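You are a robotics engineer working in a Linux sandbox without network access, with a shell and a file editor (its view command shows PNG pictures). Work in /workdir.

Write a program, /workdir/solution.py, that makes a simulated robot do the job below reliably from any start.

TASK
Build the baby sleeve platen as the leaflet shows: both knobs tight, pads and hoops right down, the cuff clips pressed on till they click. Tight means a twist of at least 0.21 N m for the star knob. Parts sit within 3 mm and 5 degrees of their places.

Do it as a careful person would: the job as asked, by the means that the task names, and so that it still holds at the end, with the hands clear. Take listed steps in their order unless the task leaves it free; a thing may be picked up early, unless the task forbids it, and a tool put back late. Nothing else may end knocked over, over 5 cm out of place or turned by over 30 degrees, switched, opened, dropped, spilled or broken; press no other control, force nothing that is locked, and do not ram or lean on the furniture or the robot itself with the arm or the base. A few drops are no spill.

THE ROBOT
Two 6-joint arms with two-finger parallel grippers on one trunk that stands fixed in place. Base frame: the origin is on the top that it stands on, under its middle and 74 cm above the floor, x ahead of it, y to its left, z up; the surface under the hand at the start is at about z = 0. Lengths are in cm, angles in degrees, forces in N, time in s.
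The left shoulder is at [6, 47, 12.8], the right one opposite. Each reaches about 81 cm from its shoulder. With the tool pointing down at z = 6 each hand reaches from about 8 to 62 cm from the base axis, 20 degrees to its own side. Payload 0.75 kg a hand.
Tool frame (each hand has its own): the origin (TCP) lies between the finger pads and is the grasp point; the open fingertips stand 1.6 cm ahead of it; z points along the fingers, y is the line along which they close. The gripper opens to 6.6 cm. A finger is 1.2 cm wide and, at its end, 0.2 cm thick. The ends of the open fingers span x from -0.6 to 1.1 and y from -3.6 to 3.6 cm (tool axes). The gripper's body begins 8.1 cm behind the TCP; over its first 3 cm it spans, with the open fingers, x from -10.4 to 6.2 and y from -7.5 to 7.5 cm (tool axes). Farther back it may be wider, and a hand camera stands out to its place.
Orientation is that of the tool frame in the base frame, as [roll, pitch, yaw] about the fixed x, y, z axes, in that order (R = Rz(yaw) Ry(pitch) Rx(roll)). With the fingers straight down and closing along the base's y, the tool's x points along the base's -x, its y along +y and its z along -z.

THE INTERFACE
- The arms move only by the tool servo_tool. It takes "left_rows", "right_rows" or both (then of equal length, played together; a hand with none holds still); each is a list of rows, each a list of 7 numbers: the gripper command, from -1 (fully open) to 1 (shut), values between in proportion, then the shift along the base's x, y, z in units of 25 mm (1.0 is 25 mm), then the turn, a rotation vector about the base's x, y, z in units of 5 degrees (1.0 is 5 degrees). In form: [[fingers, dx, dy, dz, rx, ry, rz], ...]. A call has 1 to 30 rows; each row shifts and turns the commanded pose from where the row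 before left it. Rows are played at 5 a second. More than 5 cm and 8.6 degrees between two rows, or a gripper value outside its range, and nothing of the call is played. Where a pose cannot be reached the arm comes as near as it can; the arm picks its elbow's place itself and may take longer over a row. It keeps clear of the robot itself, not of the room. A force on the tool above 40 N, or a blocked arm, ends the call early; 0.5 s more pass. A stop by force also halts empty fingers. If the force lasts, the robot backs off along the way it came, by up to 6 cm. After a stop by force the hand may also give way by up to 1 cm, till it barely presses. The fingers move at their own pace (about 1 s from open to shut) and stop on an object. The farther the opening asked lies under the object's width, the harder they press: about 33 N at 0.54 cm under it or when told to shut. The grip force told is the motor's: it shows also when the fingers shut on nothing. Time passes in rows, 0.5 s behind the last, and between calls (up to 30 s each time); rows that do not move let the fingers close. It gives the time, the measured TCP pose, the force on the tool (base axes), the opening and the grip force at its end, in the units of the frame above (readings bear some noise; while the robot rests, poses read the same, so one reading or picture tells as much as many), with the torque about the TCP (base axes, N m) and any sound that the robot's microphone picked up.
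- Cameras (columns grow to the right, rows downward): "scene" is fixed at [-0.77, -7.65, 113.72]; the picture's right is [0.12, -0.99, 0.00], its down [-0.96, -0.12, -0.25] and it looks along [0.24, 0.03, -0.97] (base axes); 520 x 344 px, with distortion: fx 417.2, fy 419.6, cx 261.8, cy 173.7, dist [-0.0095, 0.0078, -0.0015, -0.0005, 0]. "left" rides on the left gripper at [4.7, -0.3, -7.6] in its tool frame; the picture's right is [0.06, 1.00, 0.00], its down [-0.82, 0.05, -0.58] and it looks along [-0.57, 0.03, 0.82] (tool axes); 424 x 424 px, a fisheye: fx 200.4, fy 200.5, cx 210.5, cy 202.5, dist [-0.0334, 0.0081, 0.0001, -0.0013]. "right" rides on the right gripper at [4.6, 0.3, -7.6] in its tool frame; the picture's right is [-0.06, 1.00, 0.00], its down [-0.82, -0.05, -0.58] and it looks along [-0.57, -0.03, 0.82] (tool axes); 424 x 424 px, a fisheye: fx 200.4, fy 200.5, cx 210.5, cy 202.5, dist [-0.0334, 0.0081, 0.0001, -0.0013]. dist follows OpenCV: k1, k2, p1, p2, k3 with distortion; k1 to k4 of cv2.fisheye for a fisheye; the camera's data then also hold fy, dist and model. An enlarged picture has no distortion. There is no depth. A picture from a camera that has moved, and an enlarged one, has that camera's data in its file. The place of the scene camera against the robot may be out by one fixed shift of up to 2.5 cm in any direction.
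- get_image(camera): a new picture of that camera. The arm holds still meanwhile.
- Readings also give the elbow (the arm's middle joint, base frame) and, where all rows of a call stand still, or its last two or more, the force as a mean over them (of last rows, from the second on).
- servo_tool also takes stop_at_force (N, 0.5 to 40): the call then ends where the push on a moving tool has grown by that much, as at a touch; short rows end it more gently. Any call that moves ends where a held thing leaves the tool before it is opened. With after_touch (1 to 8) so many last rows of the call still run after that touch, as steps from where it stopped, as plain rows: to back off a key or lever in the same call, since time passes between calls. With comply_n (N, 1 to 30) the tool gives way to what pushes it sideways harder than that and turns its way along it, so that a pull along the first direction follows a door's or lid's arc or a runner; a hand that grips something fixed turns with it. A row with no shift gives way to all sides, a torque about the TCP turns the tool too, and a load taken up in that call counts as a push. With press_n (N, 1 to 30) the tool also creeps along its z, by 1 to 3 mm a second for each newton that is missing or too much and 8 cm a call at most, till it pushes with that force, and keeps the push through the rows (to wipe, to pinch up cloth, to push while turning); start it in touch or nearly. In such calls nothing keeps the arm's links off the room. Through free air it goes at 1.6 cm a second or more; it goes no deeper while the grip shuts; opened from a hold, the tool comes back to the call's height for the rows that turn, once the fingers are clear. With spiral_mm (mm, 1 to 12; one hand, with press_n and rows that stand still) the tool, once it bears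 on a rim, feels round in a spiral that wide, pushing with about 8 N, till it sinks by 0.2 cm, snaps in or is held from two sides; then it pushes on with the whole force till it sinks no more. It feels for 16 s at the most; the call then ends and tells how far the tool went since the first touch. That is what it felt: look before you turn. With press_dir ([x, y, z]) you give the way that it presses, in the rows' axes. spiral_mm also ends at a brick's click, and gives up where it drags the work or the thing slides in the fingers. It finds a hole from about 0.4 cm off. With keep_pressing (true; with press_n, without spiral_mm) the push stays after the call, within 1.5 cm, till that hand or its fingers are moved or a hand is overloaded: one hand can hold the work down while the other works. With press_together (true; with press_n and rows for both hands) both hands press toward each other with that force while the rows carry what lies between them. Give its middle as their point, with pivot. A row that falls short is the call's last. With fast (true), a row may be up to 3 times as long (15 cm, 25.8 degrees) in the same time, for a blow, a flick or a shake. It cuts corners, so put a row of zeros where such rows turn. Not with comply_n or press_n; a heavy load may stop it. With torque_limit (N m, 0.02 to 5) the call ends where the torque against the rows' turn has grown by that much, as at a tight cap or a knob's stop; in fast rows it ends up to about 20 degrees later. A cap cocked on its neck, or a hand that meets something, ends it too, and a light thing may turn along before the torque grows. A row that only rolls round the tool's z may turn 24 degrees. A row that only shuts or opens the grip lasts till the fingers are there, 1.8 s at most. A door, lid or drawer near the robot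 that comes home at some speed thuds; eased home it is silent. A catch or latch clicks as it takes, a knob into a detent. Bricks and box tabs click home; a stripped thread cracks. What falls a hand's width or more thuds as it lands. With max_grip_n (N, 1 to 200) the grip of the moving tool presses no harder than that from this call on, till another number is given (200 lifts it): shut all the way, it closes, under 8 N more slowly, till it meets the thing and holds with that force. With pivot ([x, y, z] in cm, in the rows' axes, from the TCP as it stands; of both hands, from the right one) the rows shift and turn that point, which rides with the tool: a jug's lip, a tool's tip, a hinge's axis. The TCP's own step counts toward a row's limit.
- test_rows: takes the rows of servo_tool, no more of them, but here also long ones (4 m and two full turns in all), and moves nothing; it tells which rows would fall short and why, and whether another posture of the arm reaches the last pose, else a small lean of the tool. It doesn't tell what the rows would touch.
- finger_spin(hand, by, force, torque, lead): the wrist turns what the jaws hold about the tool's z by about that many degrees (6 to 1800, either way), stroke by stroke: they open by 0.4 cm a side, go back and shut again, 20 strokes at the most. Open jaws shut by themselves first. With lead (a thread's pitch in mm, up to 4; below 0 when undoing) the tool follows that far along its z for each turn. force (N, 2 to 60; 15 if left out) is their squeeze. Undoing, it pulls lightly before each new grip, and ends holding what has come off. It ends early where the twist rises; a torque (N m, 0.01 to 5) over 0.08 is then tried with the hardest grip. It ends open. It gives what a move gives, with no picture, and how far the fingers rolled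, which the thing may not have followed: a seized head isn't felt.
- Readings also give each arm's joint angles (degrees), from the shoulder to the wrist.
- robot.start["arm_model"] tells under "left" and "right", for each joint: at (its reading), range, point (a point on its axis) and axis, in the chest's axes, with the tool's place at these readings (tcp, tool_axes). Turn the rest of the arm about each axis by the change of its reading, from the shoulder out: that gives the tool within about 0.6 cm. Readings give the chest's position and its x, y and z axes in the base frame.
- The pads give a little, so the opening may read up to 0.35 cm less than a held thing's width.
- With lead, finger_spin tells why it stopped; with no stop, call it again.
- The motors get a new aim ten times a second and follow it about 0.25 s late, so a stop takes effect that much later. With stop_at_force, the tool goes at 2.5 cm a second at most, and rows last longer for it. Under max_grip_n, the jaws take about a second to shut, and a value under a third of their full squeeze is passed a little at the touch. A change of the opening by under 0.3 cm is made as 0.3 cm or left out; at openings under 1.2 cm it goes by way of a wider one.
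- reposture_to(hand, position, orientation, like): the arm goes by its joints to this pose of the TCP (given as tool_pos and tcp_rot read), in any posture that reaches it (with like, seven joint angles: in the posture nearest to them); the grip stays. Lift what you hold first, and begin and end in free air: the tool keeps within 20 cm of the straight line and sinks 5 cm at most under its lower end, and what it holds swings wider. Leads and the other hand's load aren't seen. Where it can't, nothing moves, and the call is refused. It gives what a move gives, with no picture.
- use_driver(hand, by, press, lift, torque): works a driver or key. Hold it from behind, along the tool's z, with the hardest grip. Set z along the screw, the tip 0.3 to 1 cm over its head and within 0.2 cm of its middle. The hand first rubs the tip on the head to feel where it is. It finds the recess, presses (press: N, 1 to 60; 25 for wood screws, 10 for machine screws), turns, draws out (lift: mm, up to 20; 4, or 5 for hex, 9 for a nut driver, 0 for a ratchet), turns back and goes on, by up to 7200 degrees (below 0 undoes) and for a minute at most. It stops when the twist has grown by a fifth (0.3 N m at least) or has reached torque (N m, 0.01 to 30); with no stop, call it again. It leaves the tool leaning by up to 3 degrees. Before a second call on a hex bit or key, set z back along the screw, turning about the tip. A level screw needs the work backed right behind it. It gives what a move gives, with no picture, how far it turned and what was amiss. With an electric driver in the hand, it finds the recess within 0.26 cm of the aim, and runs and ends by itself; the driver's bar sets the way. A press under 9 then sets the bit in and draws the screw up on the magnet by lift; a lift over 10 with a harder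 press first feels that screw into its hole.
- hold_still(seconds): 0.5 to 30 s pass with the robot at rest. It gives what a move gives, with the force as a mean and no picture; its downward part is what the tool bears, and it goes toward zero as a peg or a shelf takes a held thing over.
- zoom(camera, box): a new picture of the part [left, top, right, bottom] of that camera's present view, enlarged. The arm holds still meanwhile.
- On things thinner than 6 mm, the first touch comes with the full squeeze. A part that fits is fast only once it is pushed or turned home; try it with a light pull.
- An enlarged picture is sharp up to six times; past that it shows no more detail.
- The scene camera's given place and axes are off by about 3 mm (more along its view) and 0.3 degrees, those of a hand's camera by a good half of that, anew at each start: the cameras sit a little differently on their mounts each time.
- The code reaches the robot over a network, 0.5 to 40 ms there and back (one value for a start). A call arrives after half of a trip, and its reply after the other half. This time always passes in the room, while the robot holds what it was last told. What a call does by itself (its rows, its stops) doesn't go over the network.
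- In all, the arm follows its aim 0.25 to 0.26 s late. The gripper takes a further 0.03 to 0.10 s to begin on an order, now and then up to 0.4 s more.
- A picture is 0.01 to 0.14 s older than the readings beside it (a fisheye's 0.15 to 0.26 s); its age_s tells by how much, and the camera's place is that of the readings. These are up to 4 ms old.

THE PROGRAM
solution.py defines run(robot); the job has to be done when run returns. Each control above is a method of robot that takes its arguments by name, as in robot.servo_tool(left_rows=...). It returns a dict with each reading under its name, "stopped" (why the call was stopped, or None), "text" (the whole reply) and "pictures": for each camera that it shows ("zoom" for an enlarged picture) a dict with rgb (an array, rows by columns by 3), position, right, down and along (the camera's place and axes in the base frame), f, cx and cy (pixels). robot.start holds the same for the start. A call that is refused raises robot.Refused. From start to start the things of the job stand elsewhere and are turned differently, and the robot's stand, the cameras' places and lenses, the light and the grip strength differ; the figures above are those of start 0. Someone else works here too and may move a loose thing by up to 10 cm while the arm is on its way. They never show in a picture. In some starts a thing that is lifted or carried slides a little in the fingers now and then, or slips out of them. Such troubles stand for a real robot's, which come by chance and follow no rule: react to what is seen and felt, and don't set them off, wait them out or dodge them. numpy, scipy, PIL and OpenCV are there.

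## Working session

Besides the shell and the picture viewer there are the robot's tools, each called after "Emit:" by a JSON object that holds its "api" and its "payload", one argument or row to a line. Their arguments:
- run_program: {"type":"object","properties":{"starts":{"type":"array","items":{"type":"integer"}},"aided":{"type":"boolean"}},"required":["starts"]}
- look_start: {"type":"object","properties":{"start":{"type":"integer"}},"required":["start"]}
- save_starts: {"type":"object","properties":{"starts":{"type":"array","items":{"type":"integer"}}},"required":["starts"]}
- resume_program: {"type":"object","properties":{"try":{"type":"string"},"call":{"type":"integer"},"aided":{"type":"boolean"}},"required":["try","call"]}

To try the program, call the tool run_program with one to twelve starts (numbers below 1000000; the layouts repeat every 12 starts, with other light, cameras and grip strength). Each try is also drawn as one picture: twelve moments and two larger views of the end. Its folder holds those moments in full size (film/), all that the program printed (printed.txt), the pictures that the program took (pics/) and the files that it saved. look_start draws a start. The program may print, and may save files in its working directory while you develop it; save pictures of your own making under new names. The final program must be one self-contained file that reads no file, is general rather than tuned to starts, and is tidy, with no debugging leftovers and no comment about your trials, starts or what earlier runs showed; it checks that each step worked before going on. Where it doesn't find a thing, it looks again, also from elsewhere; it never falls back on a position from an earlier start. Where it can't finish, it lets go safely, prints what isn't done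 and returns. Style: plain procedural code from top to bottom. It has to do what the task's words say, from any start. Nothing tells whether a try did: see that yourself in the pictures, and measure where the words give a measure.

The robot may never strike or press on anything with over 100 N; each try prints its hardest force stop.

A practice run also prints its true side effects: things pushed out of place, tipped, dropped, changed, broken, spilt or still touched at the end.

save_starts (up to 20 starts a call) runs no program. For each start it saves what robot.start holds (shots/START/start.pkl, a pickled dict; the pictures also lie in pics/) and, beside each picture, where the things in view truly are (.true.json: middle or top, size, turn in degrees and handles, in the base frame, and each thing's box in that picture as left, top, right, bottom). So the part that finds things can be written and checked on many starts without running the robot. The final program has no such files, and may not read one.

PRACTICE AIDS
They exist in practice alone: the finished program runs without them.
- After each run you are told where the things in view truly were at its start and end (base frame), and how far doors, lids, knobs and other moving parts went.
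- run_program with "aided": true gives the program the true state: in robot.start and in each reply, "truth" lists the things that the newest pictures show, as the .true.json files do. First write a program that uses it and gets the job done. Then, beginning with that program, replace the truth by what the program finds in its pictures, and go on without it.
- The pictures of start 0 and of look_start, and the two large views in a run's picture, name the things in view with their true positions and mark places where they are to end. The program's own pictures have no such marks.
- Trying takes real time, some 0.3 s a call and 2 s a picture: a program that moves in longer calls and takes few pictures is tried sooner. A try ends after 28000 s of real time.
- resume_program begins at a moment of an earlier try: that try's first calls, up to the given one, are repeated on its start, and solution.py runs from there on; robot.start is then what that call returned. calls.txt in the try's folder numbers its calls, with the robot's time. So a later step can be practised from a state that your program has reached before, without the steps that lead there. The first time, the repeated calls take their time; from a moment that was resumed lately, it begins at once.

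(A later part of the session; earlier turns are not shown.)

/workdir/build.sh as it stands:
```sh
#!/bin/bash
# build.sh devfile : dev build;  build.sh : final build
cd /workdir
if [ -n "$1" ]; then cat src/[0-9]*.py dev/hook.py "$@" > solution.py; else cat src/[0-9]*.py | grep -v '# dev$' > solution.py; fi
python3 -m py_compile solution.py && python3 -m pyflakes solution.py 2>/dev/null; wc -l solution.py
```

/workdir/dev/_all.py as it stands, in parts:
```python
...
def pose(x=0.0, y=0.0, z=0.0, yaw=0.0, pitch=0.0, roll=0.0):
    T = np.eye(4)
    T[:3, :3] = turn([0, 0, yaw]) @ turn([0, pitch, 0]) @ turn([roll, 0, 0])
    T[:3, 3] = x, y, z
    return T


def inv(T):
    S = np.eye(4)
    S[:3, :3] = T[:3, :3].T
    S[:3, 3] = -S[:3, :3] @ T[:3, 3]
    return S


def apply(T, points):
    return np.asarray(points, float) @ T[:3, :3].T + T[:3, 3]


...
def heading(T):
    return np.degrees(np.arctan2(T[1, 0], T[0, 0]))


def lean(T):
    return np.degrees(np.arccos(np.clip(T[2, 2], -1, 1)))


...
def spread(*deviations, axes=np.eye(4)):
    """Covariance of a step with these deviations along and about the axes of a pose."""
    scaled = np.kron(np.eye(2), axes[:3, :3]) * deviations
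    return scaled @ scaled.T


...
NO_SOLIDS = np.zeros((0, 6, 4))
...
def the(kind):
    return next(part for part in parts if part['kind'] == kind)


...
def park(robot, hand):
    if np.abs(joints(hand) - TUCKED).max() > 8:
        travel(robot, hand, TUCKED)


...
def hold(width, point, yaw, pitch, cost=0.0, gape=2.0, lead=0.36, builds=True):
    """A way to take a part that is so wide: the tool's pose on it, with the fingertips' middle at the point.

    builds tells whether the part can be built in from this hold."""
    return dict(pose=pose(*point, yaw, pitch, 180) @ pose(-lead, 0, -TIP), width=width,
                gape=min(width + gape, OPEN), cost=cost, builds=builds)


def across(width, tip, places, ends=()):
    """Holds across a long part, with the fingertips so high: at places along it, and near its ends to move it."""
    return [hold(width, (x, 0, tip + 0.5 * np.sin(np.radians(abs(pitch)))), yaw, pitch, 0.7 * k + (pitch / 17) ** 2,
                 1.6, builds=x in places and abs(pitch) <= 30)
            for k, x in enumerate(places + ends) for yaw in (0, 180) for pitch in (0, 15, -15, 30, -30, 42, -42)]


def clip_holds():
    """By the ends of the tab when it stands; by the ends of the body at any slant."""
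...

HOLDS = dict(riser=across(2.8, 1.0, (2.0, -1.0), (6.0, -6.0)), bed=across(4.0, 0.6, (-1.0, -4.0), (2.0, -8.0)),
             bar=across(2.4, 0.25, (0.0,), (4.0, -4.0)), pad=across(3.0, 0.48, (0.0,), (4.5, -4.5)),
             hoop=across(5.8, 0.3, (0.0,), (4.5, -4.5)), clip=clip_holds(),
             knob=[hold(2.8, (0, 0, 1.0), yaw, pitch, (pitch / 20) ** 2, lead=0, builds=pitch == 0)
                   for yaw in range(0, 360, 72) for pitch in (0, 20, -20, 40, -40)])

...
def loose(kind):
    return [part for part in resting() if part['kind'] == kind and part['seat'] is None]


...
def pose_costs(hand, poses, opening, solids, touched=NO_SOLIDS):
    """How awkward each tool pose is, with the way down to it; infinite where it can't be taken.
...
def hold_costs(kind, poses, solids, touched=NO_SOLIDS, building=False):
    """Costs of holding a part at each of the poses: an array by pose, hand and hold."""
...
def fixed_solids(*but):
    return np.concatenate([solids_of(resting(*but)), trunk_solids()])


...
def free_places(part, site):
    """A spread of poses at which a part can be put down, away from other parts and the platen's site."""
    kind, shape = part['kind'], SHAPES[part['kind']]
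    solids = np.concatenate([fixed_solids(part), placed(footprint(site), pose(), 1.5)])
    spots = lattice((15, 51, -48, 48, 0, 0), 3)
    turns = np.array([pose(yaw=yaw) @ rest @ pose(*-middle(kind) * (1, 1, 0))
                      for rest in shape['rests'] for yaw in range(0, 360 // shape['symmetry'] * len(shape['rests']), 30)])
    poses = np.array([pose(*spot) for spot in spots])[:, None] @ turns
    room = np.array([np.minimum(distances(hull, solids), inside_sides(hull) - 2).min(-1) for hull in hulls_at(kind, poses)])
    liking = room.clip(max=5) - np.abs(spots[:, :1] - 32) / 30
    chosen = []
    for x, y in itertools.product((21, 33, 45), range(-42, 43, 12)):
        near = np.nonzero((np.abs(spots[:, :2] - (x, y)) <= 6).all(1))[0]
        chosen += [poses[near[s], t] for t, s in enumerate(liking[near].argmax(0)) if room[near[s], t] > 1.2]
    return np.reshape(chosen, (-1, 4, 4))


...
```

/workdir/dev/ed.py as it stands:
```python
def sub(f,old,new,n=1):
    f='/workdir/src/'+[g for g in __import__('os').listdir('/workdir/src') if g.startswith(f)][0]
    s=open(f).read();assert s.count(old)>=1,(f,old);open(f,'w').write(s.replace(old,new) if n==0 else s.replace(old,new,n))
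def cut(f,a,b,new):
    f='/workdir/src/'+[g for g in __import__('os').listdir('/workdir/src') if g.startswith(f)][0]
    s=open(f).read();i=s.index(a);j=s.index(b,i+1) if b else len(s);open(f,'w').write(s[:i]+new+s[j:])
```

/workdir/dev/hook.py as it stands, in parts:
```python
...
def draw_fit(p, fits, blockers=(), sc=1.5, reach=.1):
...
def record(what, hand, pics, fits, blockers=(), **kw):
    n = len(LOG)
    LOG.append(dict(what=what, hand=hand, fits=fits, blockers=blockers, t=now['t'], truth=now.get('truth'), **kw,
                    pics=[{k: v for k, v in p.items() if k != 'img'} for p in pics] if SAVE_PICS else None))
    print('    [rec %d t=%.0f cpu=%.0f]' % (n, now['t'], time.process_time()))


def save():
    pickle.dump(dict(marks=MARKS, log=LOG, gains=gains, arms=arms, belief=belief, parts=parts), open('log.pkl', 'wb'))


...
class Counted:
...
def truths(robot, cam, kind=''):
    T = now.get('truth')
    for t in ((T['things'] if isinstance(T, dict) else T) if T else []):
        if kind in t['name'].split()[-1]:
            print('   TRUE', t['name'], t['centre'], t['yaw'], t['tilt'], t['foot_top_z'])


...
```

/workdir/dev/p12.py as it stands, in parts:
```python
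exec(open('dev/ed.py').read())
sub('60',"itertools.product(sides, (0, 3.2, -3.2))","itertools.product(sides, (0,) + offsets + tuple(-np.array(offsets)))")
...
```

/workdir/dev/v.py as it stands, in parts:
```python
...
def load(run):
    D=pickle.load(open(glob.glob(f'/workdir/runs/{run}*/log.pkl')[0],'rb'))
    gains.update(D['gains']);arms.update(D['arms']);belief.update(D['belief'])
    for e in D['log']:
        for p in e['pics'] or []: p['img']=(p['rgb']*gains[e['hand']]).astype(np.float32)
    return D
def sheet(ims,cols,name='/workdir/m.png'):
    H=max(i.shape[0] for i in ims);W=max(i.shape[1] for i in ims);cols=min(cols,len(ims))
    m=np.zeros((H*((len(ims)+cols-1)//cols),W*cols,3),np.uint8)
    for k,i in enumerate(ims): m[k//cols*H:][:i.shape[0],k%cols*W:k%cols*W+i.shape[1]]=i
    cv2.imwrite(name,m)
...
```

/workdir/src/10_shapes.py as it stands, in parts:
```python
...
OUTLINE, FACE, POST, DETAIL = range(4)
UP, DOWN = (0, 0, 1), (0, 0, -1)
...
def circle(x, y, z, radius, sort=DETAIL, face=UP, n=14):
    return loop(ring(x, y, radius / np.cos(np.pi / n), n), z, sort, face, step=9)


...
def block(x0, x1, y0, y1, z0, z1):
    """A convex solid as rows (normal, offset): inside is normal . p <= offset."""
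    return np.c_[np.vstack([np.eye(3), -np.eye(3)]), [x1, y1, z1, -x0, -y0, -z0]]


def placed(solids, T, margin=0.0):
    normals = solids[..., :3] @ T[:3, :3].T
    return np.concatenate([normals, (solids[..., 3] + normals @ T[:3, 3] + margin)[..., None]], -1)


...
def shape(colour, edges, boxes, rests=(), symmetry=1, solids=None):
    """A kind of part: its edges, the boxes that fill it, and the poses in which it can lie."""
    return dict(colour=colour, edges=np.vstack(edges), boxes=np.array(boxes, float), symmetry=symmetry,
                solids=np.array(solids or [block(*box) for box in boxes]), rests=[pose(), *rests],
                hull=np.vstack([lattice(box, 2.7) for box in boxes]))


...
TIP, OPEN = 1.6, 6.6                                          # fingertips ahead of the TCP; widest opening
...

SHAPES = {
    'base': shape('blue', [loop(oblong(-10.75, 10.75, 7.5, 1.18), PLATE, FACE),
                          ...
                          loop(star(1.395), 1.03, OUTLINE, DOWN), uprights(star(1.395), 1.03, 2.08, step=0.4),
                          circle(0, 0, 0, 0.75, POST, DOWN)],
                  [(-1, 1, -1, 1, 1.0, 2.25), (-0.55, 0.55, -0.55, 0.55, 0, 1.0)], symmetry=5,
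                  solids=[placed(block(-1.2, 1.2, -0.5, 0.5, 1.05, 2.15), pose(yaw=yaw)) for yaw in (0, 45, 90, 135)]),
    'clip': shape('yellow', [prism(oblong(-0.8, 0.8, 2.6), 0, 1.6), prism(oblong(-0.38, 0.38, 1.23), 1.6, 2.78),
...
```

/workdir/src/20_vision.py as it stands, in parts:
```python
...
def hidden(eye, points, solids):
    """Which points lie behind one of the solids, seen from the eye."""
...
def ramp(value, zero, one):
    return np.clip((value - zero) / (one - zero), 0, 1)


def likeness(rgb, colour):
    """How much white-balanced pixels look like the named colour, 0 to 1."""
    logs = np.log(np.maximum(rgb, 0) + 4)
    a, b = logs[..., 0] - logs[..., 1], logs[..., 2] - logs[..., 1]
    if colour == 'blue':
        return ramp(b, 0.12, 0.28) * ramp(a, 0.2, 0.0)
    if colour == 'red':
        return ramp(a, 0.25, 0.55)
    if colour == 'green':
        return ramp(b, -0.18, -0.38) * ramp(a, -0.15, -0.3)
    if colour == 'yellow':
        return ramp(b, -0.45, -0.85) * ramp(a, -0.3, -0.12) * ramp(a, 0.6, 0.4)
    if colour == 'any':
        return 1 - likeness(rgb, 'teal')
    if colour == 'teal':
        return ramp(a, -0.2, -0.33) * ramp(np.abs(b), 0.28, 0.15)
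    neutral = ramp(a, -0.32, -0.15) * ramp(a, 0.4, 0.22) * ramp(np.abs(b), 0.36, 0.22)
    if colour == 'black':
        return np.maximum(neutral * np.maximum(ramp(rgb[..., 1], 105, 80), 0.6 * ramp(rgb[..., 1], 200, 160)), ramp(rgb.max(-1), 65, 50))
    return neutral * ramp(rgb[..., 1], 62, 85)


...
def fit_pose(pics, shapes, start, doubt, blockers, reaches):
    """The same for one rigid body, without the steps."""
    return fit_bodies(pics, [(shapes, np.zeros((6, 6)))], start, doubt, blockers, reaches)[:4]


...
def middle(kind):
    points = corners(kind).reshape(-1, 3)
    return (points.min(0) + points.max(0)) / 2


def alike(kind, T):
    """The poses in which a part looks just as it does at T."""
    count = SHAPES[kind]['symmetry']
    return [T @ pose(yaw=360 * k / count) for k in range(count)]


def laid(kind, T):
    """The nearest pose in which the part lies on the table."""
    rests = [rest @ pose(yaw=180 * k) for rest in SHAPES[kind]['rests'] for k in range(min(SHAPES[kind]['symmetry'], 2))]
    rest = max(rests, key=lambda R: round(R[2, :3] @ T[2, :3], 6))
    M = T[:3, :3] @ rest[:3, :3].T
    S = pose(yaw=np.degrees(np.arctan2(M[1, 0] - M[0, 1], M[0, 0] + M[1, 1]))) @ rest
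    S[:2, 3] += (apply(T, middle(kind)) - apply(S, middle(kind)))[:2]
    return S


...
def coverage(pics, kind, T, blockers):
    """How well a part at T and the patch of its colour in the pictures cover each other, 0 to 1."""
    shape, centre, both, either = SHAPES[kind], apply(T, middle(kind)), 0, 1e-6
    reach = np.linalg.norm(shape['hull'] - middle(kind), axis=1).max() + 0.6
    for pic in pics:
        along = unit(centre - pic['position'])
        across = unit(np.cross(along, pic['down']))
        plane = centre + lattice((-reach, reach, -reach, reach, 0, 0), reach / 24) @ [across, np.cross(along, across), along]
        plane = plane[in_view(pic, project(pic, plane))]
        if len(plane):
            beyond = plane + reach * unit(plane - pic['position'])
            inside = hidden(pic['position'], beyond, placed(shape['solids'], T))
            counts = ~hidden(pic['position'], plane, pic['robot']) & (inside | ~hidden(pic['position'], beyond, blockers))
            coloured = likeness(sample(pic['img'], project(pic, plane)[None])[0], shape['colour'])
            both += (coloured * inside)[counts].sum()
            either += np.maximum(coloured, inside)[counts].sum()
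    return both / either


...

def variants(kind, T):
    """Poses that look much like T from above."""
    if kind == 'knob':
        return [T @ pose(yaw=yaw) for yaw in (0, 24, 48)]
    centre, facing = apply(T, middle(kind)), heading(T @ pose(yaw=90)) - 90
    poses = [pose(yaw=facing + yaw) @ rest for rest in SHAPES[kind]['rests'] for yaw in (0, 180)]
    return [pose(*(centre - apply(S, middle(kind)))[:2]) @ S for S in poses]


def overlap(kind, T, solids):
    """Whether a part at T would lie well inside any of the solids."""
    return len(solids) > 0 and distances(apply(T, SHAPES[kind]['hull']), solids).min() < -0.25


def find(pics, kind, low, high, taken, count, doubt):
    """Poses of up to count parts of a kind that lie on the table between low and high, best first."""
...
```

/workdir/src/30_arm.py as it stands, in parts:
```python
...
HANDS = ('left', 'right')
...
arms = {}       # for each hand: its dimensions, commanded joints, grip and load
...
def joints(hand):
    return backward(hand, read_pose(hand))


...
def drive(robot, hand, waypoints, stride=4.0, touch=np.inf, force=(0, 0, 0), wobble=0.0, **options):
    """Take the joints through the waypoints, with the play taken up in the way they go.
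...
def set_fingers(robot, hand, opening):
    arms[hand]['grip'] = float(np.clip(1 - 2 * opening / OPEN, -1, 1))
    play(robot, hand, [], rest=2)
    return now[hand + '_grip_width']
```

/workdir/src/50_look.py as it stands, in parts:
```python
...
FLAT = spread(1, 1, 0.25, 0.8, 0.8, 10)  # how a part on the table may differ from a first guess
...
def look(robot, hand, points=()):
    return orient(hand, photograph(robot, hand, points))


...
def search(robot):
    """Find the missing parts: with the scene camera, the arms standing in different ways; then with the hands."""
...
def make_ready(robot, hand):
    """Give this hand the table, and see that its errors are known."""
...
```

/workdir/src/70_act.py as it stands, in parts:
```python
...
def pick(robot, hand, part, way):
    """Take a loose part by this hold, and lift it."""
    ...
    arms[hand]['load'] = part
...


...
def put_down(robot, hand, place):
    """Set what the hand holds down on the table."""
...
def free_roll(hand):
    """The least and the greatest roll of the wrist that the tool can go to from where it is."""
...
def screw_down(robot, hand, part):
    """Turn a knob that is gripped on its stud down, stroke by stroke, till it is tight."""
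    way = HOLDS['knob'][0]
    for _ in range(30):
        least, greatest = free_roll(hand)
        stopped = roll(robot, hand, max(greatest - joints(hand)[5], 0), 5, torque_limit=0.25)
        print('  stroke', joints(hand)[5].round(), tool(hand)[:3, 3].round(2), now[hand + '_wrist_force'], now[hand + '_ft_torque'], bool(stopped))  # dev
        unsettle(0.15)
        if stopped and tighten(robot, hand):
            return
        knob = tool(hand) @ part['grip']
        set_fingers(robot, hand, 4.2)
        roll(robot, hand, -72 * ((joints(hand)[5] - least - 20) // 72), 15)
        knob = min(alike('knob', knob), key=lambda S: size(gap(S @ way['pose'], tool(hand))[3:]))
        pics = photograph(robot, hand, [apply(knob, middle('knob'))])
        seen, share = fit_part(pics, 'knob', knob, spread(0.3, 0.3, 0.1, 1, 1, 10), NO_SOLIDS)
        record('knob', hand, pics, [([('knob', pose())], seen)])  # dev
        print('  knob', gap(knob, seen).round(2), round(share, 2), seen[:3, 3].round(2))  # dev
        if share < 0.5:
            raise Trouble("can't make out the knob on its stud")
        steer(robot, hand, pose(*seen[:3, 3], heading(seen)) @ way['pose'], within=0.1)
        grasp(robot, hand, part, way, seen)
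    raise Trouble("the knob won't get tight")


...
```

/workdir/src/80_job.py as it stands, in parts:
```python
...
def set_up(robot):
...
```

```bash
cd /workdir && cat > /tmp/e.py <<'EOF'
exec(open('dev/ed.py').read())
sub('10','''                          circle(0, 0, 0, 0.75, POST, DOWN)],
                  [(-1, 1, -1, 1, 1.0, 2.25), (-0.55, 0.55, -0.55, 0.55, 0, 1.0)], symmetry=5,
''','''                          circle(0, 0, 0, 0.75, POST, DOWN), circle(0, 0, 0, 0.33, face=DOWN)],
                  [(-1, 1, -1, 1, 1.0, 2.25), (-0.55, 0.55, -0.55, 0.55, 0, 1.0)],
                  rests=[pose(1.4, 0, 1.24, pitch=-90), pose(0, 0, 2.3, roll=180)], symmetry=5,
''')
sub('10','''SHAPES = {''','''STEM = np.array([placed(block(-0.72, 0.72, -0.3, 0.3, 0, 1.0), pose(yaw=yaw)) for yaw in (0, 45, 90, 135)])     # a knob's, of brass

SHAPES = {''')
sub('20','''        return ramp(a, 0.25, 0.55)''','''        return ramp(a, 0.25, 0.55) * ramp(b, -0.9, -0.6)''')
sub('20','''    rests = [rest @ pose(yaw=180 * k) for rest in SHAPES[kind]['rests'] for k in range(min(SHAPES[kind]['symmetry'], 2))]
    rest = max(rests, key=lambda R: round(R[2, :3] @ T[2, :3], 6))
''','''    rest = max((S for rest in SHAPES[kind]['rests'] for S in alike(kind, rest)), key=lambda R: round(R[2, :3] @ T[2, :3], 6))
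''')
sub('20','''            counts = ~hidden(pic['position'], plane, pic['robot']) & (inside | ~hidden(pic['position'], beyond, blockers))
''','''            counts = ~hidden(pic['position'], plane, pic['robot']) & (inside | ~hidden(pic['position'], beyond, blockers))
            if kind == 'knob' and apply(inv(T), pic['position'])[2] < 1:
                inside &= ~hidden(pic['position'], beyond, placed(STEM, T))
''')
cut('20','def variants(','def overlap(','''def variants(kind, T):
    """Poses that look much like T from above."""
    centre, facing, poses = apply(T, middle(kind)), heading(T @ pose(yaw=90)) - 90, []
    for rest in SHAPES[kind]['rests']:
        yaws = range(0, 72 if abs(rest[2, 2]) > 0.9 else 360, 24) if kind == 'knob' else (0, 180)
        poses += [pose(yaw=facing + yaw) @ rest for yaw in yaws]
    return [pose(*(centre - apply(S, middle(kind)))[:2]) @ S for S in poses]


''')
sub('60','''HOLDS = dict(''','''def knob_holds():
    """From above; and at a steep slant, to stand it up when it has fallen over."""
    holds = [hold(2.8, (0, 0, 1.0), yaw, pitch, (pitch / 20) ** 2, lead=0, builds=pitch == 0)
             for yaw in range(0, 360, 72) for pitch in (0, 20, -20, 40, -40)]
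    for yaw, pitch, flip in itertools.product(range(0, 360, 72), (38, 45, 52, 90, 128, 135, 142), (0, 1)):
        tip = apply(pose(yaw=yaw) @ pose(0.4, 0, 1.5, pitch=pitch), (0, 0, -0.15 if pitch > 90 else -0.5))
        holds.append(hold(2.8, tip, yaw + 180 * flip, -pitch if flip else pitch, 6.0, builds=False))
    return holds


HOLDS = dict(''')
sub('60','''             hoop=across(5.8, 0.3, (0.0,), (4.5, -4.5)), clip=clip_holds(),
             knob=[hold(2.8, (0, 0, 1.0), yaw, pitch, (pitch / 20) ** 2, lead=0, builds=pitch == 0)
                   for yaw in range(0, 360, 72) for pitch in (0, 20, -20, 40, -40)])''','''             hoop=across(5.8, 0.3, (0.0,), (4.5, -4.5)), clip=clip_holds(), knob=knob_holds())''')
sub('60','''    turns = np.array([pose(yaw=yaw) @ rest @ pose(*-middle(kind) * (1, 1, 0))
                      for rest in shape['rests'] for yaw in range(0, 360 // shape['symmetry'] * len(shape['rests']), 30)])
''','''    rests = [pose()] + [S for rest in shape['rests'][1:2] for S in alike(kind, rest) if lean(part['pose']) > 45]
    turns = np.array([pose(yaw=yaw) @ rest @ pose(*-middle(kind) * (1, 1, 0))
                      for rest in rests for yaw in range(0, 360 // (shape['symmetry'] if len(rests) == 1 else 1), 30)])
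''')
sub('70','''        least, greatest = free_roll(hand)
''','''        least, greatest = free_roll(hand)
        drive(robot, hand, [joints(hand)], 0.2, force=(0, 0, -8), rest=0)
''')
EOF
python3 /tmp/e.py
cat > dev/e20.py <<'EOF'
def run(robot):
    import sys
    robot = Counted(robot)
    out, sys.stdout = sys.stdout, open('out.txt', 'w', buffering=1)
    set_up(robot)
    try:
        search(robot)
        for kind in ('knob', 'riser', 'clip', 'bed', 'hoop'):
            for n, part in enumerate(loose(kind)):
              for rep in range(1):
                costs = hold_costs(kind, part['pose'], fixed_solids(part))[0]
                if kind == 'knob' and n == 0 and SIDE:
                    costs[:, :25] = np.inf
                if costs.min() == np.inf:
                    continue
                i, j = np.unravel_index(costs.argmin(), costs.shape)
                hand = HANDS[i]
                try:
                    make_ready(robot, hand)
                    pick(robot, hand, part, HOLDS[kind][j])
                    if kind == 'knob' and n == 0 and SIDE:
                        was, part['pose'] = part['pose'], SHAPES['knob']['rests'][2]
                        places = free_places(part, the('base')['pose'])
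                        places = places[np.abs(places[:, 2, 2]) < .5]
                        c = pose_costs(hand, places @ inv(part['grip']), 3.8, fixed_solids(part))
                        put_down(robot, hand, places[c.argmin()])
                    else:
                        set_fingers(robot, hand, OPEN)
                        arms[hand]['load'] = None
                    robot.hold_still(seconds=2)
                    v = look(robot, hand, [part['pose'][:3, 3]])
                    record('dropped', hand, v['pics'], [])
                    part['pose'] = None
                    truths(robot, hand, kind)
                except Trouble as t:
                    print('Trying', t)
        for h in HANDS: park(robot, h)
        search(robot)
        print([(p['kind'], p['pose'] is not None and (apply(p['pose'], middle(p['kind'])).round(1), round(lean(p['pose'])))) for p in parts])
        truths(robot, '')
    finally:
        save()
        sys.stdout = out
SIDE = True
EOF
./build.sh dev/e20.py
```

```text
2450 solution.py
```

Emit:
{"api": "run_program", "payload": {
  "starts": [2,5],
  "aided": true
}}

```text
start 2: the program ran to its end; ended at 318 s after 306 calls; force stops 0; side effects: none; picture: runs/041_start2/film.png
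truly, at the start (base frame, cm): platen base middle [23.8, -4.0, 3.2], turned -88.0 degrees; bed riser middle [28.8, 20.1, 1.5], turned -87.0 degrees; sleeve bed middle [15.2, 24.6, 0.8], turned 57.0 degrees; bed pad middle [37.2, 1.1, 0.5], turned -92.0 degrees; small hoop middle [46.9, 16.3, 0.7], turned -86.0 degrees; bed riser middle [4.2, -25.4, 1.5], turned -106.0 degrees; sleeve bed middle [22.7, -34.1, 0.8], turned -102.0 degrees; bed pad middle [42.9, -21.4, 0.5], turned -125.0 degrees; small hoop middle [52.2, -38.2, 0.7], turned -166.0 degrees; bridge bar middle [43.8, -2.4, 0.5], turned 4.0 degrees; cuff clip middle [33.2, 39.0, 1.4], turned -116.0 degrees; star knob middle [43.5, 35.5, 1.2], turned 16.0 degrees; cuff clip middle [34.4, -42.0, 0.8], turned 95.0 degrees; star knob middle [40.8, -55.0, 1.2], turned 36.0 degrees; leaflet middle [66.6, -2.6, 13.3], turned -90.0 degrees
truly, at the end (base frame, cm): platen base middle [23.8, -4.0, 3.2], turned -88.0 degrees; bed riser middle [28.8, 20.1, 1.5], turned -87.0 degrees; sleeve bed middle [15.2, 24.8, 0.8], turned 57.0 degrees; bed pad middle [37.2, 1.1, 0.5], turned -92.0 degrees; small hoop middle [47.0, 16.2, 0.7], turned -86.0 degrees; bed riser middle [4.2, -25.4, 1.5], turned -106.0 degrees; sleeve bed middle [22.5, -34.2, 0.8], turned -101.0 degrees; bed pad middle [42.9, -21.4, 0.5], turned -125.0 degrees; small hoop middle [52.1, -38.3, 0.7], turned -164.0 degrees; bridge bar middle [43.8, -2.4, 0.5], turned 4.0 degrees; cuff clip middle [33.2, 39.0, 1.4], turned -116.0 degrees; star knob middle [28.7, 49.6, 1.4], turned -130.0 degrees; cuff clip middle [34.9, -41.9, 0.8], turned 140.0 degrees; star knob middle [40.8, -55.0, 1.2], turned 36.0 degrees; folded teal shirt middle [37.4,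 88.8, 3.9], turned -89.0 degrees; black tray middle [17.2, 86.5, 1.1], turned -90.0 degrees

start 5: the program ran to its end; ended at 440 s after 438 calls; force stops 0; side effects: none; picture: runs/041_start5/film.png
truly, at the start (base frame, cm): platen base middle [25.5, 1.7, 3.2], turned -90.0 degrees; bed riser middle [30.7, 29.5, 1.5], turned -100.0 degrees; sleeve bed middle [12.8, 26.9, 0.8], turned 57.0 degrees; bed pad middle [36.5, 8.6, 0.5], turned -89.0 degrees; small hoop middle [49.6, 29.8, 0.7], turned 84.0 degrees; bed riser middle [29.6, -20.3, 1.5], turned -96.0 degrees; sleeve bed middle [20.0, -24.3, 0.8], turned -92.0 degrees; bed pad middle [45.2, -7.7, 0.5], turned 55.0 degrees; small hoop middle [45.2, -26.1, 0.7], turned 179.0 degrees; bridge bar middle [45.6, 8.9, 0.5], turned -29.0 degrees; cuff clip middle [23.2, 50.2, 0.8], turned -135.0 degrees; star knob middle [33.2, 43.9, 1.2], turned -3.0 degrees; cuff clip middle [30.7, -34.4, 0.8], turned 153.0 degrees; star knob middle [39.1, -39.4, 1.2], turned 10.0 degrees; leaflet middle [65.8, -4.2, 13.3], turned -92.0 degrees
truly, at the end (base frame, cm): platen base middle [25.5, 1.7, 3.2], turned -90.0 degrees; bed riser middle [28.6, 30.8, 1.4], turned -110.0 degrees; sleeve bed middle [12.8, 27.1, 0.8], turned 56.0 degrees; bed pad middle [36.5, 8.6, 0.5], turned -89.0 degrees; small hoop middle [49.7, 29.8, 0.7], turned 82.0 degrees; bed riser middle [30.3, -20.2, 1.5], turned -98.0 degrees; sleeve bed middle [20.0, -24.7, 0.8], turned -92.0 degrees; bed pad middle [45.2, -7.7, 0.5], turned 55.0 degrees; small hoop middle [45.6, -26.3, 0.7], turned 178.0 degrees; bridge bar middle [45.6, 8.9, 0.5], turned -29.0 degrees; cuff clip middle [24.5, 51.2, 1.4], turned 48.0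 degrees; star knob middle [33.2, 43.9, 1.2], turned -3.0 degrees; cuff clip middle [30.7, -34.4, 0.8], turned 148.0 degrees; star knob middle [45.2, -44.3, 1.4], turned 123.0 degrees
```

```bash
cd /workdir && for s in 2 5; do grep "TRUE\|Trying\|load\|lower\|find knob\|find riser\|dropped\|^\[" runs/041_start$s/out.txt | cut -c1-130 | awk '!seen[$0]++' | grep -v "TRUE.*\(pad\|bar\|base\|leaflet\|shirt\|tray\)" | head -70; done; python3 - <<'EOF'
import pickle
for s in (2,5):
    D=pickle.load(open(f'/workdir/runs/041_start{s}/log.pkl','rb'));print([i for i,e in enumerate(D['log']) if e['what']=='dropped'])
EOF
```

```text
  find riser [27.1 18.8  1.1] 0 -87 1.0 513 0.95 1.0
  find riser [  2.5 -26.5   1.3] 1 -106 0.99 565 0.71 1.0
  find riser [26.8 23.1  1.5] 0 -87 0.53 253 0.6 1.0
  find riser [  3.7 -22.1   1.5] 1 74 0.54 317 0.59 1.0
  find knob [41.7 34.2  1.1] 0 68 0.81 224 0.87 1.0
  find knob [ 43.9 -17.4   1.2] 90 58 0.59 32 0.95 0.75
  find knob [ 37.1 -27.    1.2] 90 -79 0.64 23 0.9 0.69
  find knob [34.3 -5.6  1.2] 90 74 0.56 46 0.98 0.62
  load knob [ 0.07  0.   -0.01 -0.47  0.04  0.68] 0.91 113 
  load knob [ 0.03 -0.    0.01 -0.61  0.58  0.3 ] 0.9 110 
    lower [-0.02  0.01  1.35 -0.04 -0.29  0.15] [0.1, 0.2, 0.9] None
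    lower [ 0.04  0.    1.22  0.29 -0.26 -0.3 ] [-0.5, -0.7, 8.8] None
   TRUE star knob [28.7, 49.6, 1.4] -130.0 81 [-0.7, 3.4]
   TRUE star knob [40.8, -55.0, 1.2] 36.0 0 [0.0, 2.3]
  find knob [ 38.1 -27.    1.2] 90 -85 0.75 21 0.89 0.5
  find knob [ 44.4 -18.5   1.2] 90 96 0.42 8 0.98 0.62
  find knob [ 39.6 -24.8   1.3] 90 -28 0.53 20 1.0 0.5
Trying the knob is not where it was
  load riser [-0.02  0.01 -0.02  0.1   0.4   0.04] 0.95 262 
   TRUE bed riser [28.8, 20.1, 1.5] -87.0 0 [0.0, 3.0]
   TRUE bed riser [4.2, -25.4, 1.5] -106.0 0 [0.0, 3.0]
  load clip [-0.02 -0.    0.1  -0.03  1.35  0.23] 0.85 124 
   TRUE cuff clip [33.2, 39.0, 1.4] -116.0 0 [0.0, 2.8]
   TRUE cuff clip [34.9, -41.9, 0.8] 140.0 90 [0.0, 1.6]
  load clip [ 0.04  0.   -0.03 -0.04 -0.4  -0.09] 1.0 78 
  load bed [-0.01 -0.01  0.   -0.35  0.    0.28] 0.95 732 
   TRUE sleeve bed [15.2, 24.6, 0.8] 57.0 0 [0.0, 1.6]
   TRUE sleeve bed [22.5, -34.2, 0.8] -101.0 0 [0.0, 1.6]
  load bed [ 0.04  0.01 -0.08  0.06  0.14 -0.12] 0.89 684 
   TRUE sleeve bed [15.2, 24.8, 0.8] 57.0 0 [0.0, 1.6]
  load hoop [ 0.05  0.01 -0.01  0.15  0.36  0.05] 0.91 455 
   TRUE small hoop [47.0, 16.2, 0.7] -86.0 0 [0.0, 1.3]
   TRUE small hoop [52.2, -38.2, 0.7] -166.0 0 [0.0, 1.3]
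  load hoop [ 0.02  0.   -0.01  0.12 -0.16 -0.37] 0.98 489 
   TRUE small hoop [52.1, -38.3, 0.7] -164.0 0 [0.0, 1.3]
  find riser [27.1 18.9  1.1] 0 -87 1.0 514 0.94 1.0
  find riser [26.8 23.   1.5] 0 93 0.55 262 0.6 1.0
  find riser [27.2 14.8  1.5] 0 92 0.55 263 0.6 0.96
  find knob [ 38.9 -55.9   1.1] 0 20 0.79 219 0.87 1.0
  find knob [26.9 48.5  1.2] 90 106 0.65 76 0.73 1.0
  find knob [ 37.3 -27.    1.2] 90 -140 0.35 24 0.98 0.62
  find knob [ 43.9 -17.4   1.2] 90 115 0.7 42 0.94 0.75
[('base', (array([22. , -5.2,  3.1]), 0)), ('leaflet', (array([56.8, -3.8, -0.2]), 0)), ('bed', (array([13.5, 23.5,  0.8]), 0)), (
  find riser [ 28.3 -19.1   1.4] 1 -96 0.98 396 0.88 1.0
  find riser [29.4 30.8  1.5] 1 -100 0.99 499 0.9 1.0
  find riser [28.6 26.5  1.5] 1 -100 0.62 284 0.67 1.0
  find riser [30.2 35.4  1.5] 1 80 0.64 315 0.69 1.0
  find knob [31.9 45.2  1.1] 0 46 0.73 126 0.88 1.0
  find knob [ 37.9 -38.3   1. ] 1 64 0.81 318 0.87 1.0
  find knob [34.6 15.8  1.2] 90 137 0.79 66 0.9 0.75
  find knob [34.6  4.4  1.2] 90 153 0.61 42 0.95 0.62
  load knob [ 0.02 -0.    0.01  0.4  -0.09 -0.45] 0.93 126 
  load knob [ 0.01 -0.    0.01  0.34  0.   -0.36] 0.92 123 
Trying out of reach
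  find knob [35.1 15.5  1. ] 90 -80 0.88 21 0.88 0.5
  find knob [35.2  5.7  1.3] 90 -9 0.5 17 0.96 0.5
  find knob [34.9 12.8  1.2] 90 177 0.4 19 0.99 0.5
Trying the knob is not where it was
  load riser [ 0.01  0.01 -0.02  0.17  0.31  0.63] 0.96 266 
   TRUE bed riser [28.6, 30.8, 1.4] -110.0 90 [0.0, 2.8]
   TRUE bed riser [29.6, -20.3, 1.5] -96.0 0 [0.0, 3.0]
  load riser [-0.02 -0.   -0.03  0.04  0.32  0.07] 1.0 268 
   TRUE bed riser [30.3, -20.2, 1.5] -98.0 0 [0.0, 3.0]
  load clip [ 0.03  0.02  0.02  0.23 -0.31  0.18] 0.92 101 
   TRUE cuff clip [23.2, 50.2, 0.8] -135.0 90 [0.0, 1.6]
   TRUE cuff clip [30.7, -34.4, 0.8] 148.0 90 [0.0, 1.6]
  load clip [-0.07  0.01  0.02  0.13 -0.18 -0.38] 0.9 129 
   TRUE cuff clip [24.5, 51.2, 1.4] 48.0 0 [0.0, 2.8]
  load bed [-0.02  0.01  0.03  0.1  -0.1   0.05] 0.87 376 
   TRUE sleeve bed [12.8, 27.1, 0.8] 56.0 0 [0.0, 1.6]
   TRUE sleeve bed [20.0, -24.3, 0.8] -92.0 0 [0.0, 1.6]
  load bed [-0.04 -0.01  0.11  0.1   0.16  0.07] 0.93 705 
   TRUE sleeve bed [20.0, -24.7, 0.8] -92.0 0 [0.0, 1.6]
  load hoop [-0.02 -0.02  0.01 -0.56 -0.05  0.27] 0.95 445 
   TRUE small hoop [49.6, 29.8, 0.7] 84.0 0 [0.0, 1.3]
   TRUE small hoop [45.6, -26.3, 0.7] 178.0 0 [0.0, 1.3]
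  load hoop [ 0.01  0.01 -0.03  0.17  0.25 -0.12] 0.94 451 
   TRUE small hoop [49.7, 29.8, 0.7] 82.0 0 [0.0, 1.3]
  find riser [ 29.  -19.1   1.4] 1 -98 0.98 401 0.88 1.0
  find riser [27.3 32.   1.5] 3 -110 0.9 454 0.89 1.0
  find riser [25.8 28.   1.7] 3 -110 0.62 286 0.7 1.0
  find riser [28.9 36.3  1.7] 3 70 0.63 309 0.71 1.0
  find knob [31.9 45.2  1.1] 0 45 0.74 128 0.88 1.0
  find knob [34.6 15.8  1.2] 90 -119 0.73 57 0.87 0.75
  find knob [34.6  4.5  1.2] 90 97 0.5 33 0.96 0.62
[('base', (array([24.2,  3. ,  3.1]), 0)), ('leaflet', (array([56.8, -3.1, -0.2]), 0)), ('bed', (array([11.5, 28.4,  0.8]), 0)), (
   TRUE star knob [33.2, 43.9, 1.2] -3.0 0 [0.0, 2.3]
   TRUE star knob [45.2, -44.3, 1.4] 123.0 81 [-0.7, 3.4]
[24, 48, 61, 74, 87, 100, 113, 126]
[63, 76, 89, 102, 115, 128, 141, 154]
```

```bash
cd /workdir && grep -B12 "Trying out of reach" runs/041_start5/out.txt | cut -c1-150; python3 dev/v.py 041_start2 s1.0 c4 raw 24:01 && cp m.png m2.png && python3 dev/v.py 041_start5 s1.0 c4 raw 63:01 && python3 -c "
import cv2,numpy as np
cv2.imwrite('m.png',np.hstack([cv2.imread('m2.png'),cv2.imread('m.png')]))"
```

```text
  closed in [ 0.07  0.02  0.    0.37 -0.53 -0.11]
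  width 2.78 32.4
  load knob [ 0.02 -0.    0.01  0.4  -0.09 -0.45] 0.93 126 
    [rec 38 t=140 cpu=39]
  travel right [ 62.   2. 169. -82.  82. -84.] ways 5 room -3.0 -3.1
   REMARK right [ 62.  -5. 149. -59.  88. -86.] [-26.    0.8 -21.5  10.6 -31.7 191.1] right hand out of reach, approached as far as the arm can: row 1
  orient platen [0. 0. 0. 0. 0. 0.] 0.0 0 sd [0.7 0.7 0.7 2.  2.  2. ] []
    [rec 39 t=152 cpu=39]
  orient loose [ 0.06 -0.07 -0.03  0.    0.4   0.29] 0.81 25 sd [0.2  0.05 0.39 1.61 1.78 1.03] []
    [rec 40 t=152 cpu=39]
  load knob [ 0.01 -0.    0.01  0.34  0.   -0.36] 0.92 123 
    [rec 41 t=152 cpu=39]
Trying out of reach
```

View /workdir/m.png

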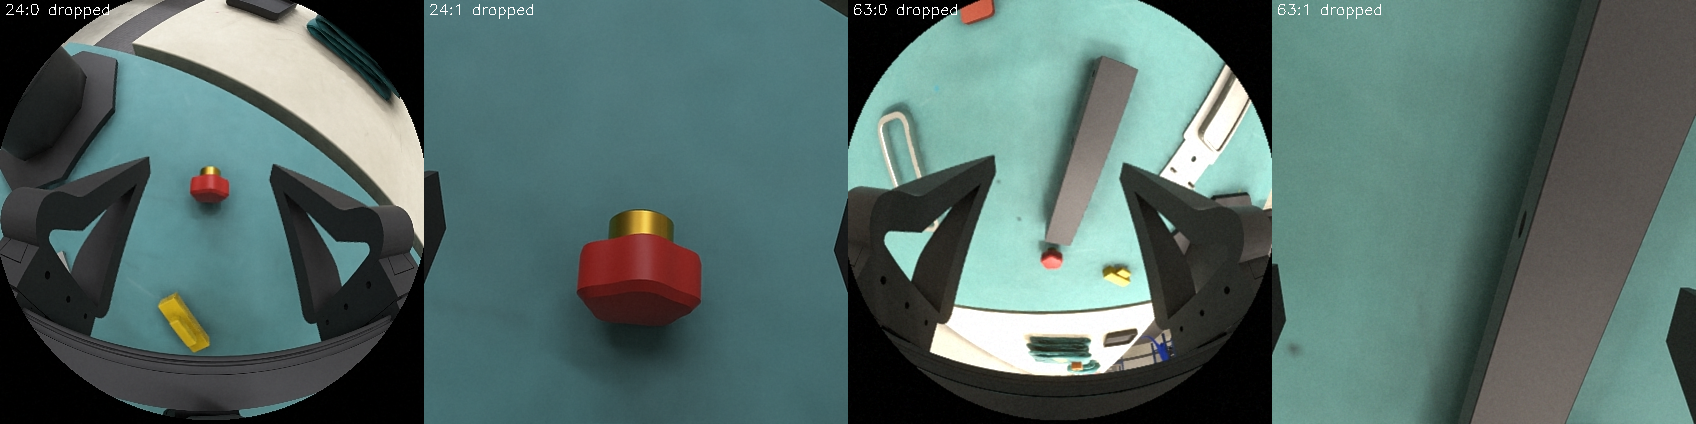

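```bash
cd /workdir && cat > dev/p14.py <<'EOF'
exec(open('/workdir/dev/v.py').read().split("if __name__")[0])
D=load('041_start2');e=D['log'][24];pics=e['pics']
for k in range(20,25):
    print(k,D['log'][k]['what'])
F=find(pics,'knob',np.array([15,35]),np.array([40,60]),NO_SOLIDS,1,FLAT)
T=F[0]
for spin in (0,18,36,54):
  for pitch in (0,9):
    S,_,sh,n=fit_pose(pics,[('knob',pose())],T@pose(pitch=pitch)@pose(yaw=spin),spread(.5,.5,.5,10,10,10),NO_SOLIDS,(.5,.3,.2,.1,.07,.05))
    print(spin,pitch,S[2].round(2),round(lean(S),1),round(sh,2),n,round(coverage(pics,'knob',S,NO_SOLIDS),2), apply(S,middle('knob')))
    if spin==0: B=S
sheet([draw_fit(pics[1],[([('knob',pose())],B)],(),2)],1)
EOF
python3 dev/p14.py
```

```text
20 orient
21 load
22 orient
23 orient
24 dropped
  find knob [26.8 48.5  1.4] 90 114 0.46 64 0.72 1.0
  find knob [21.2 45.8  1.2] 90 57 0.1 2 0.0 0.19
  find knob [32.2 52.1  1.2] 90 -138 0.04 1 0.0 0.12Traceback (most recent call last):
  File "/workdir/dev/p14.py", line 6, in <module>
    T=F[0]
      ~^^^
IndexError: list index out of range
```

View /workdir/m.png

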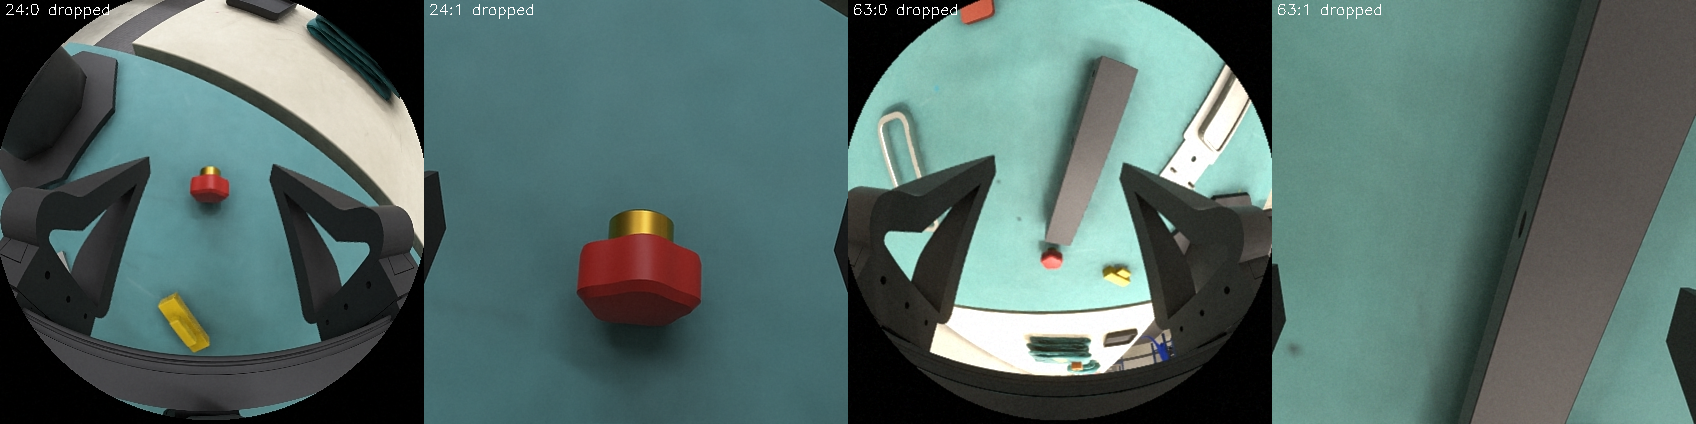

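```bash
cd /workdir && cat > dev/p14.py <<'EOF'
exec(open('/workdir/dev/v.py').read().split("if __name__")[0])
D=load('041_start2');e=D['log'][24];pics=e['pics']
R=[]
for T in variants('knob',pose(26.8,48.5))[3:18]:
 for spin in (0,18,36,54):
    S,_,sh,n=fit_pose(pics,[('knob',pose())],T@pose(pitch=9)@pose(yaw=spin),spread(.5,.5,.5,10,10,10),NO_SOLIDS,(.9,.5,.3,.2,.1,.07,.05))
    R.append((sh,n,spin,S))
R.sort(key=lambda r:-r[0])
for sh,n,spin,S in R[:6]: print(spin,S[2].round(2),round(lean(S),1),round(sh,2),n,round(coverage(pics,'knob',S,NO_SOLIDS),2), apply(S,middle('knob')))
sheet([draw_fit(pics[1],[([('knob',pose())],r[3])],(),2)[330:720,250:640] for r in R[:3]],3)
EOF
python3 dev/p14.py
```

```text
54 [ 0.4  -0.91  0.15  1.26] 81.6 0.96 148 0.84 [26.85 48.37  1.42]
18 [0.99 0.07 0.15 1.25] 81.6 0.96 151 0.81 [26.85 48.37  1.42]
0 [0.99 0.08 0.15 1.26] 81.6 0.96 151 0.81 [26.85 48.37  1.42]
18 [0.99 0.07 0.15 1.25] 81.6 0.96 151 0.81 [26.85 48.37  1.42]
0 [0.99 0.08 0.15 1.26] 81.6 0.96 151 0.81 [26.85 48.37  1.42]
54 [ 0.39 -0.91  0.15  1.26] 81.6 0.95 147 0.84 [26.85 48.37  1.42]
```

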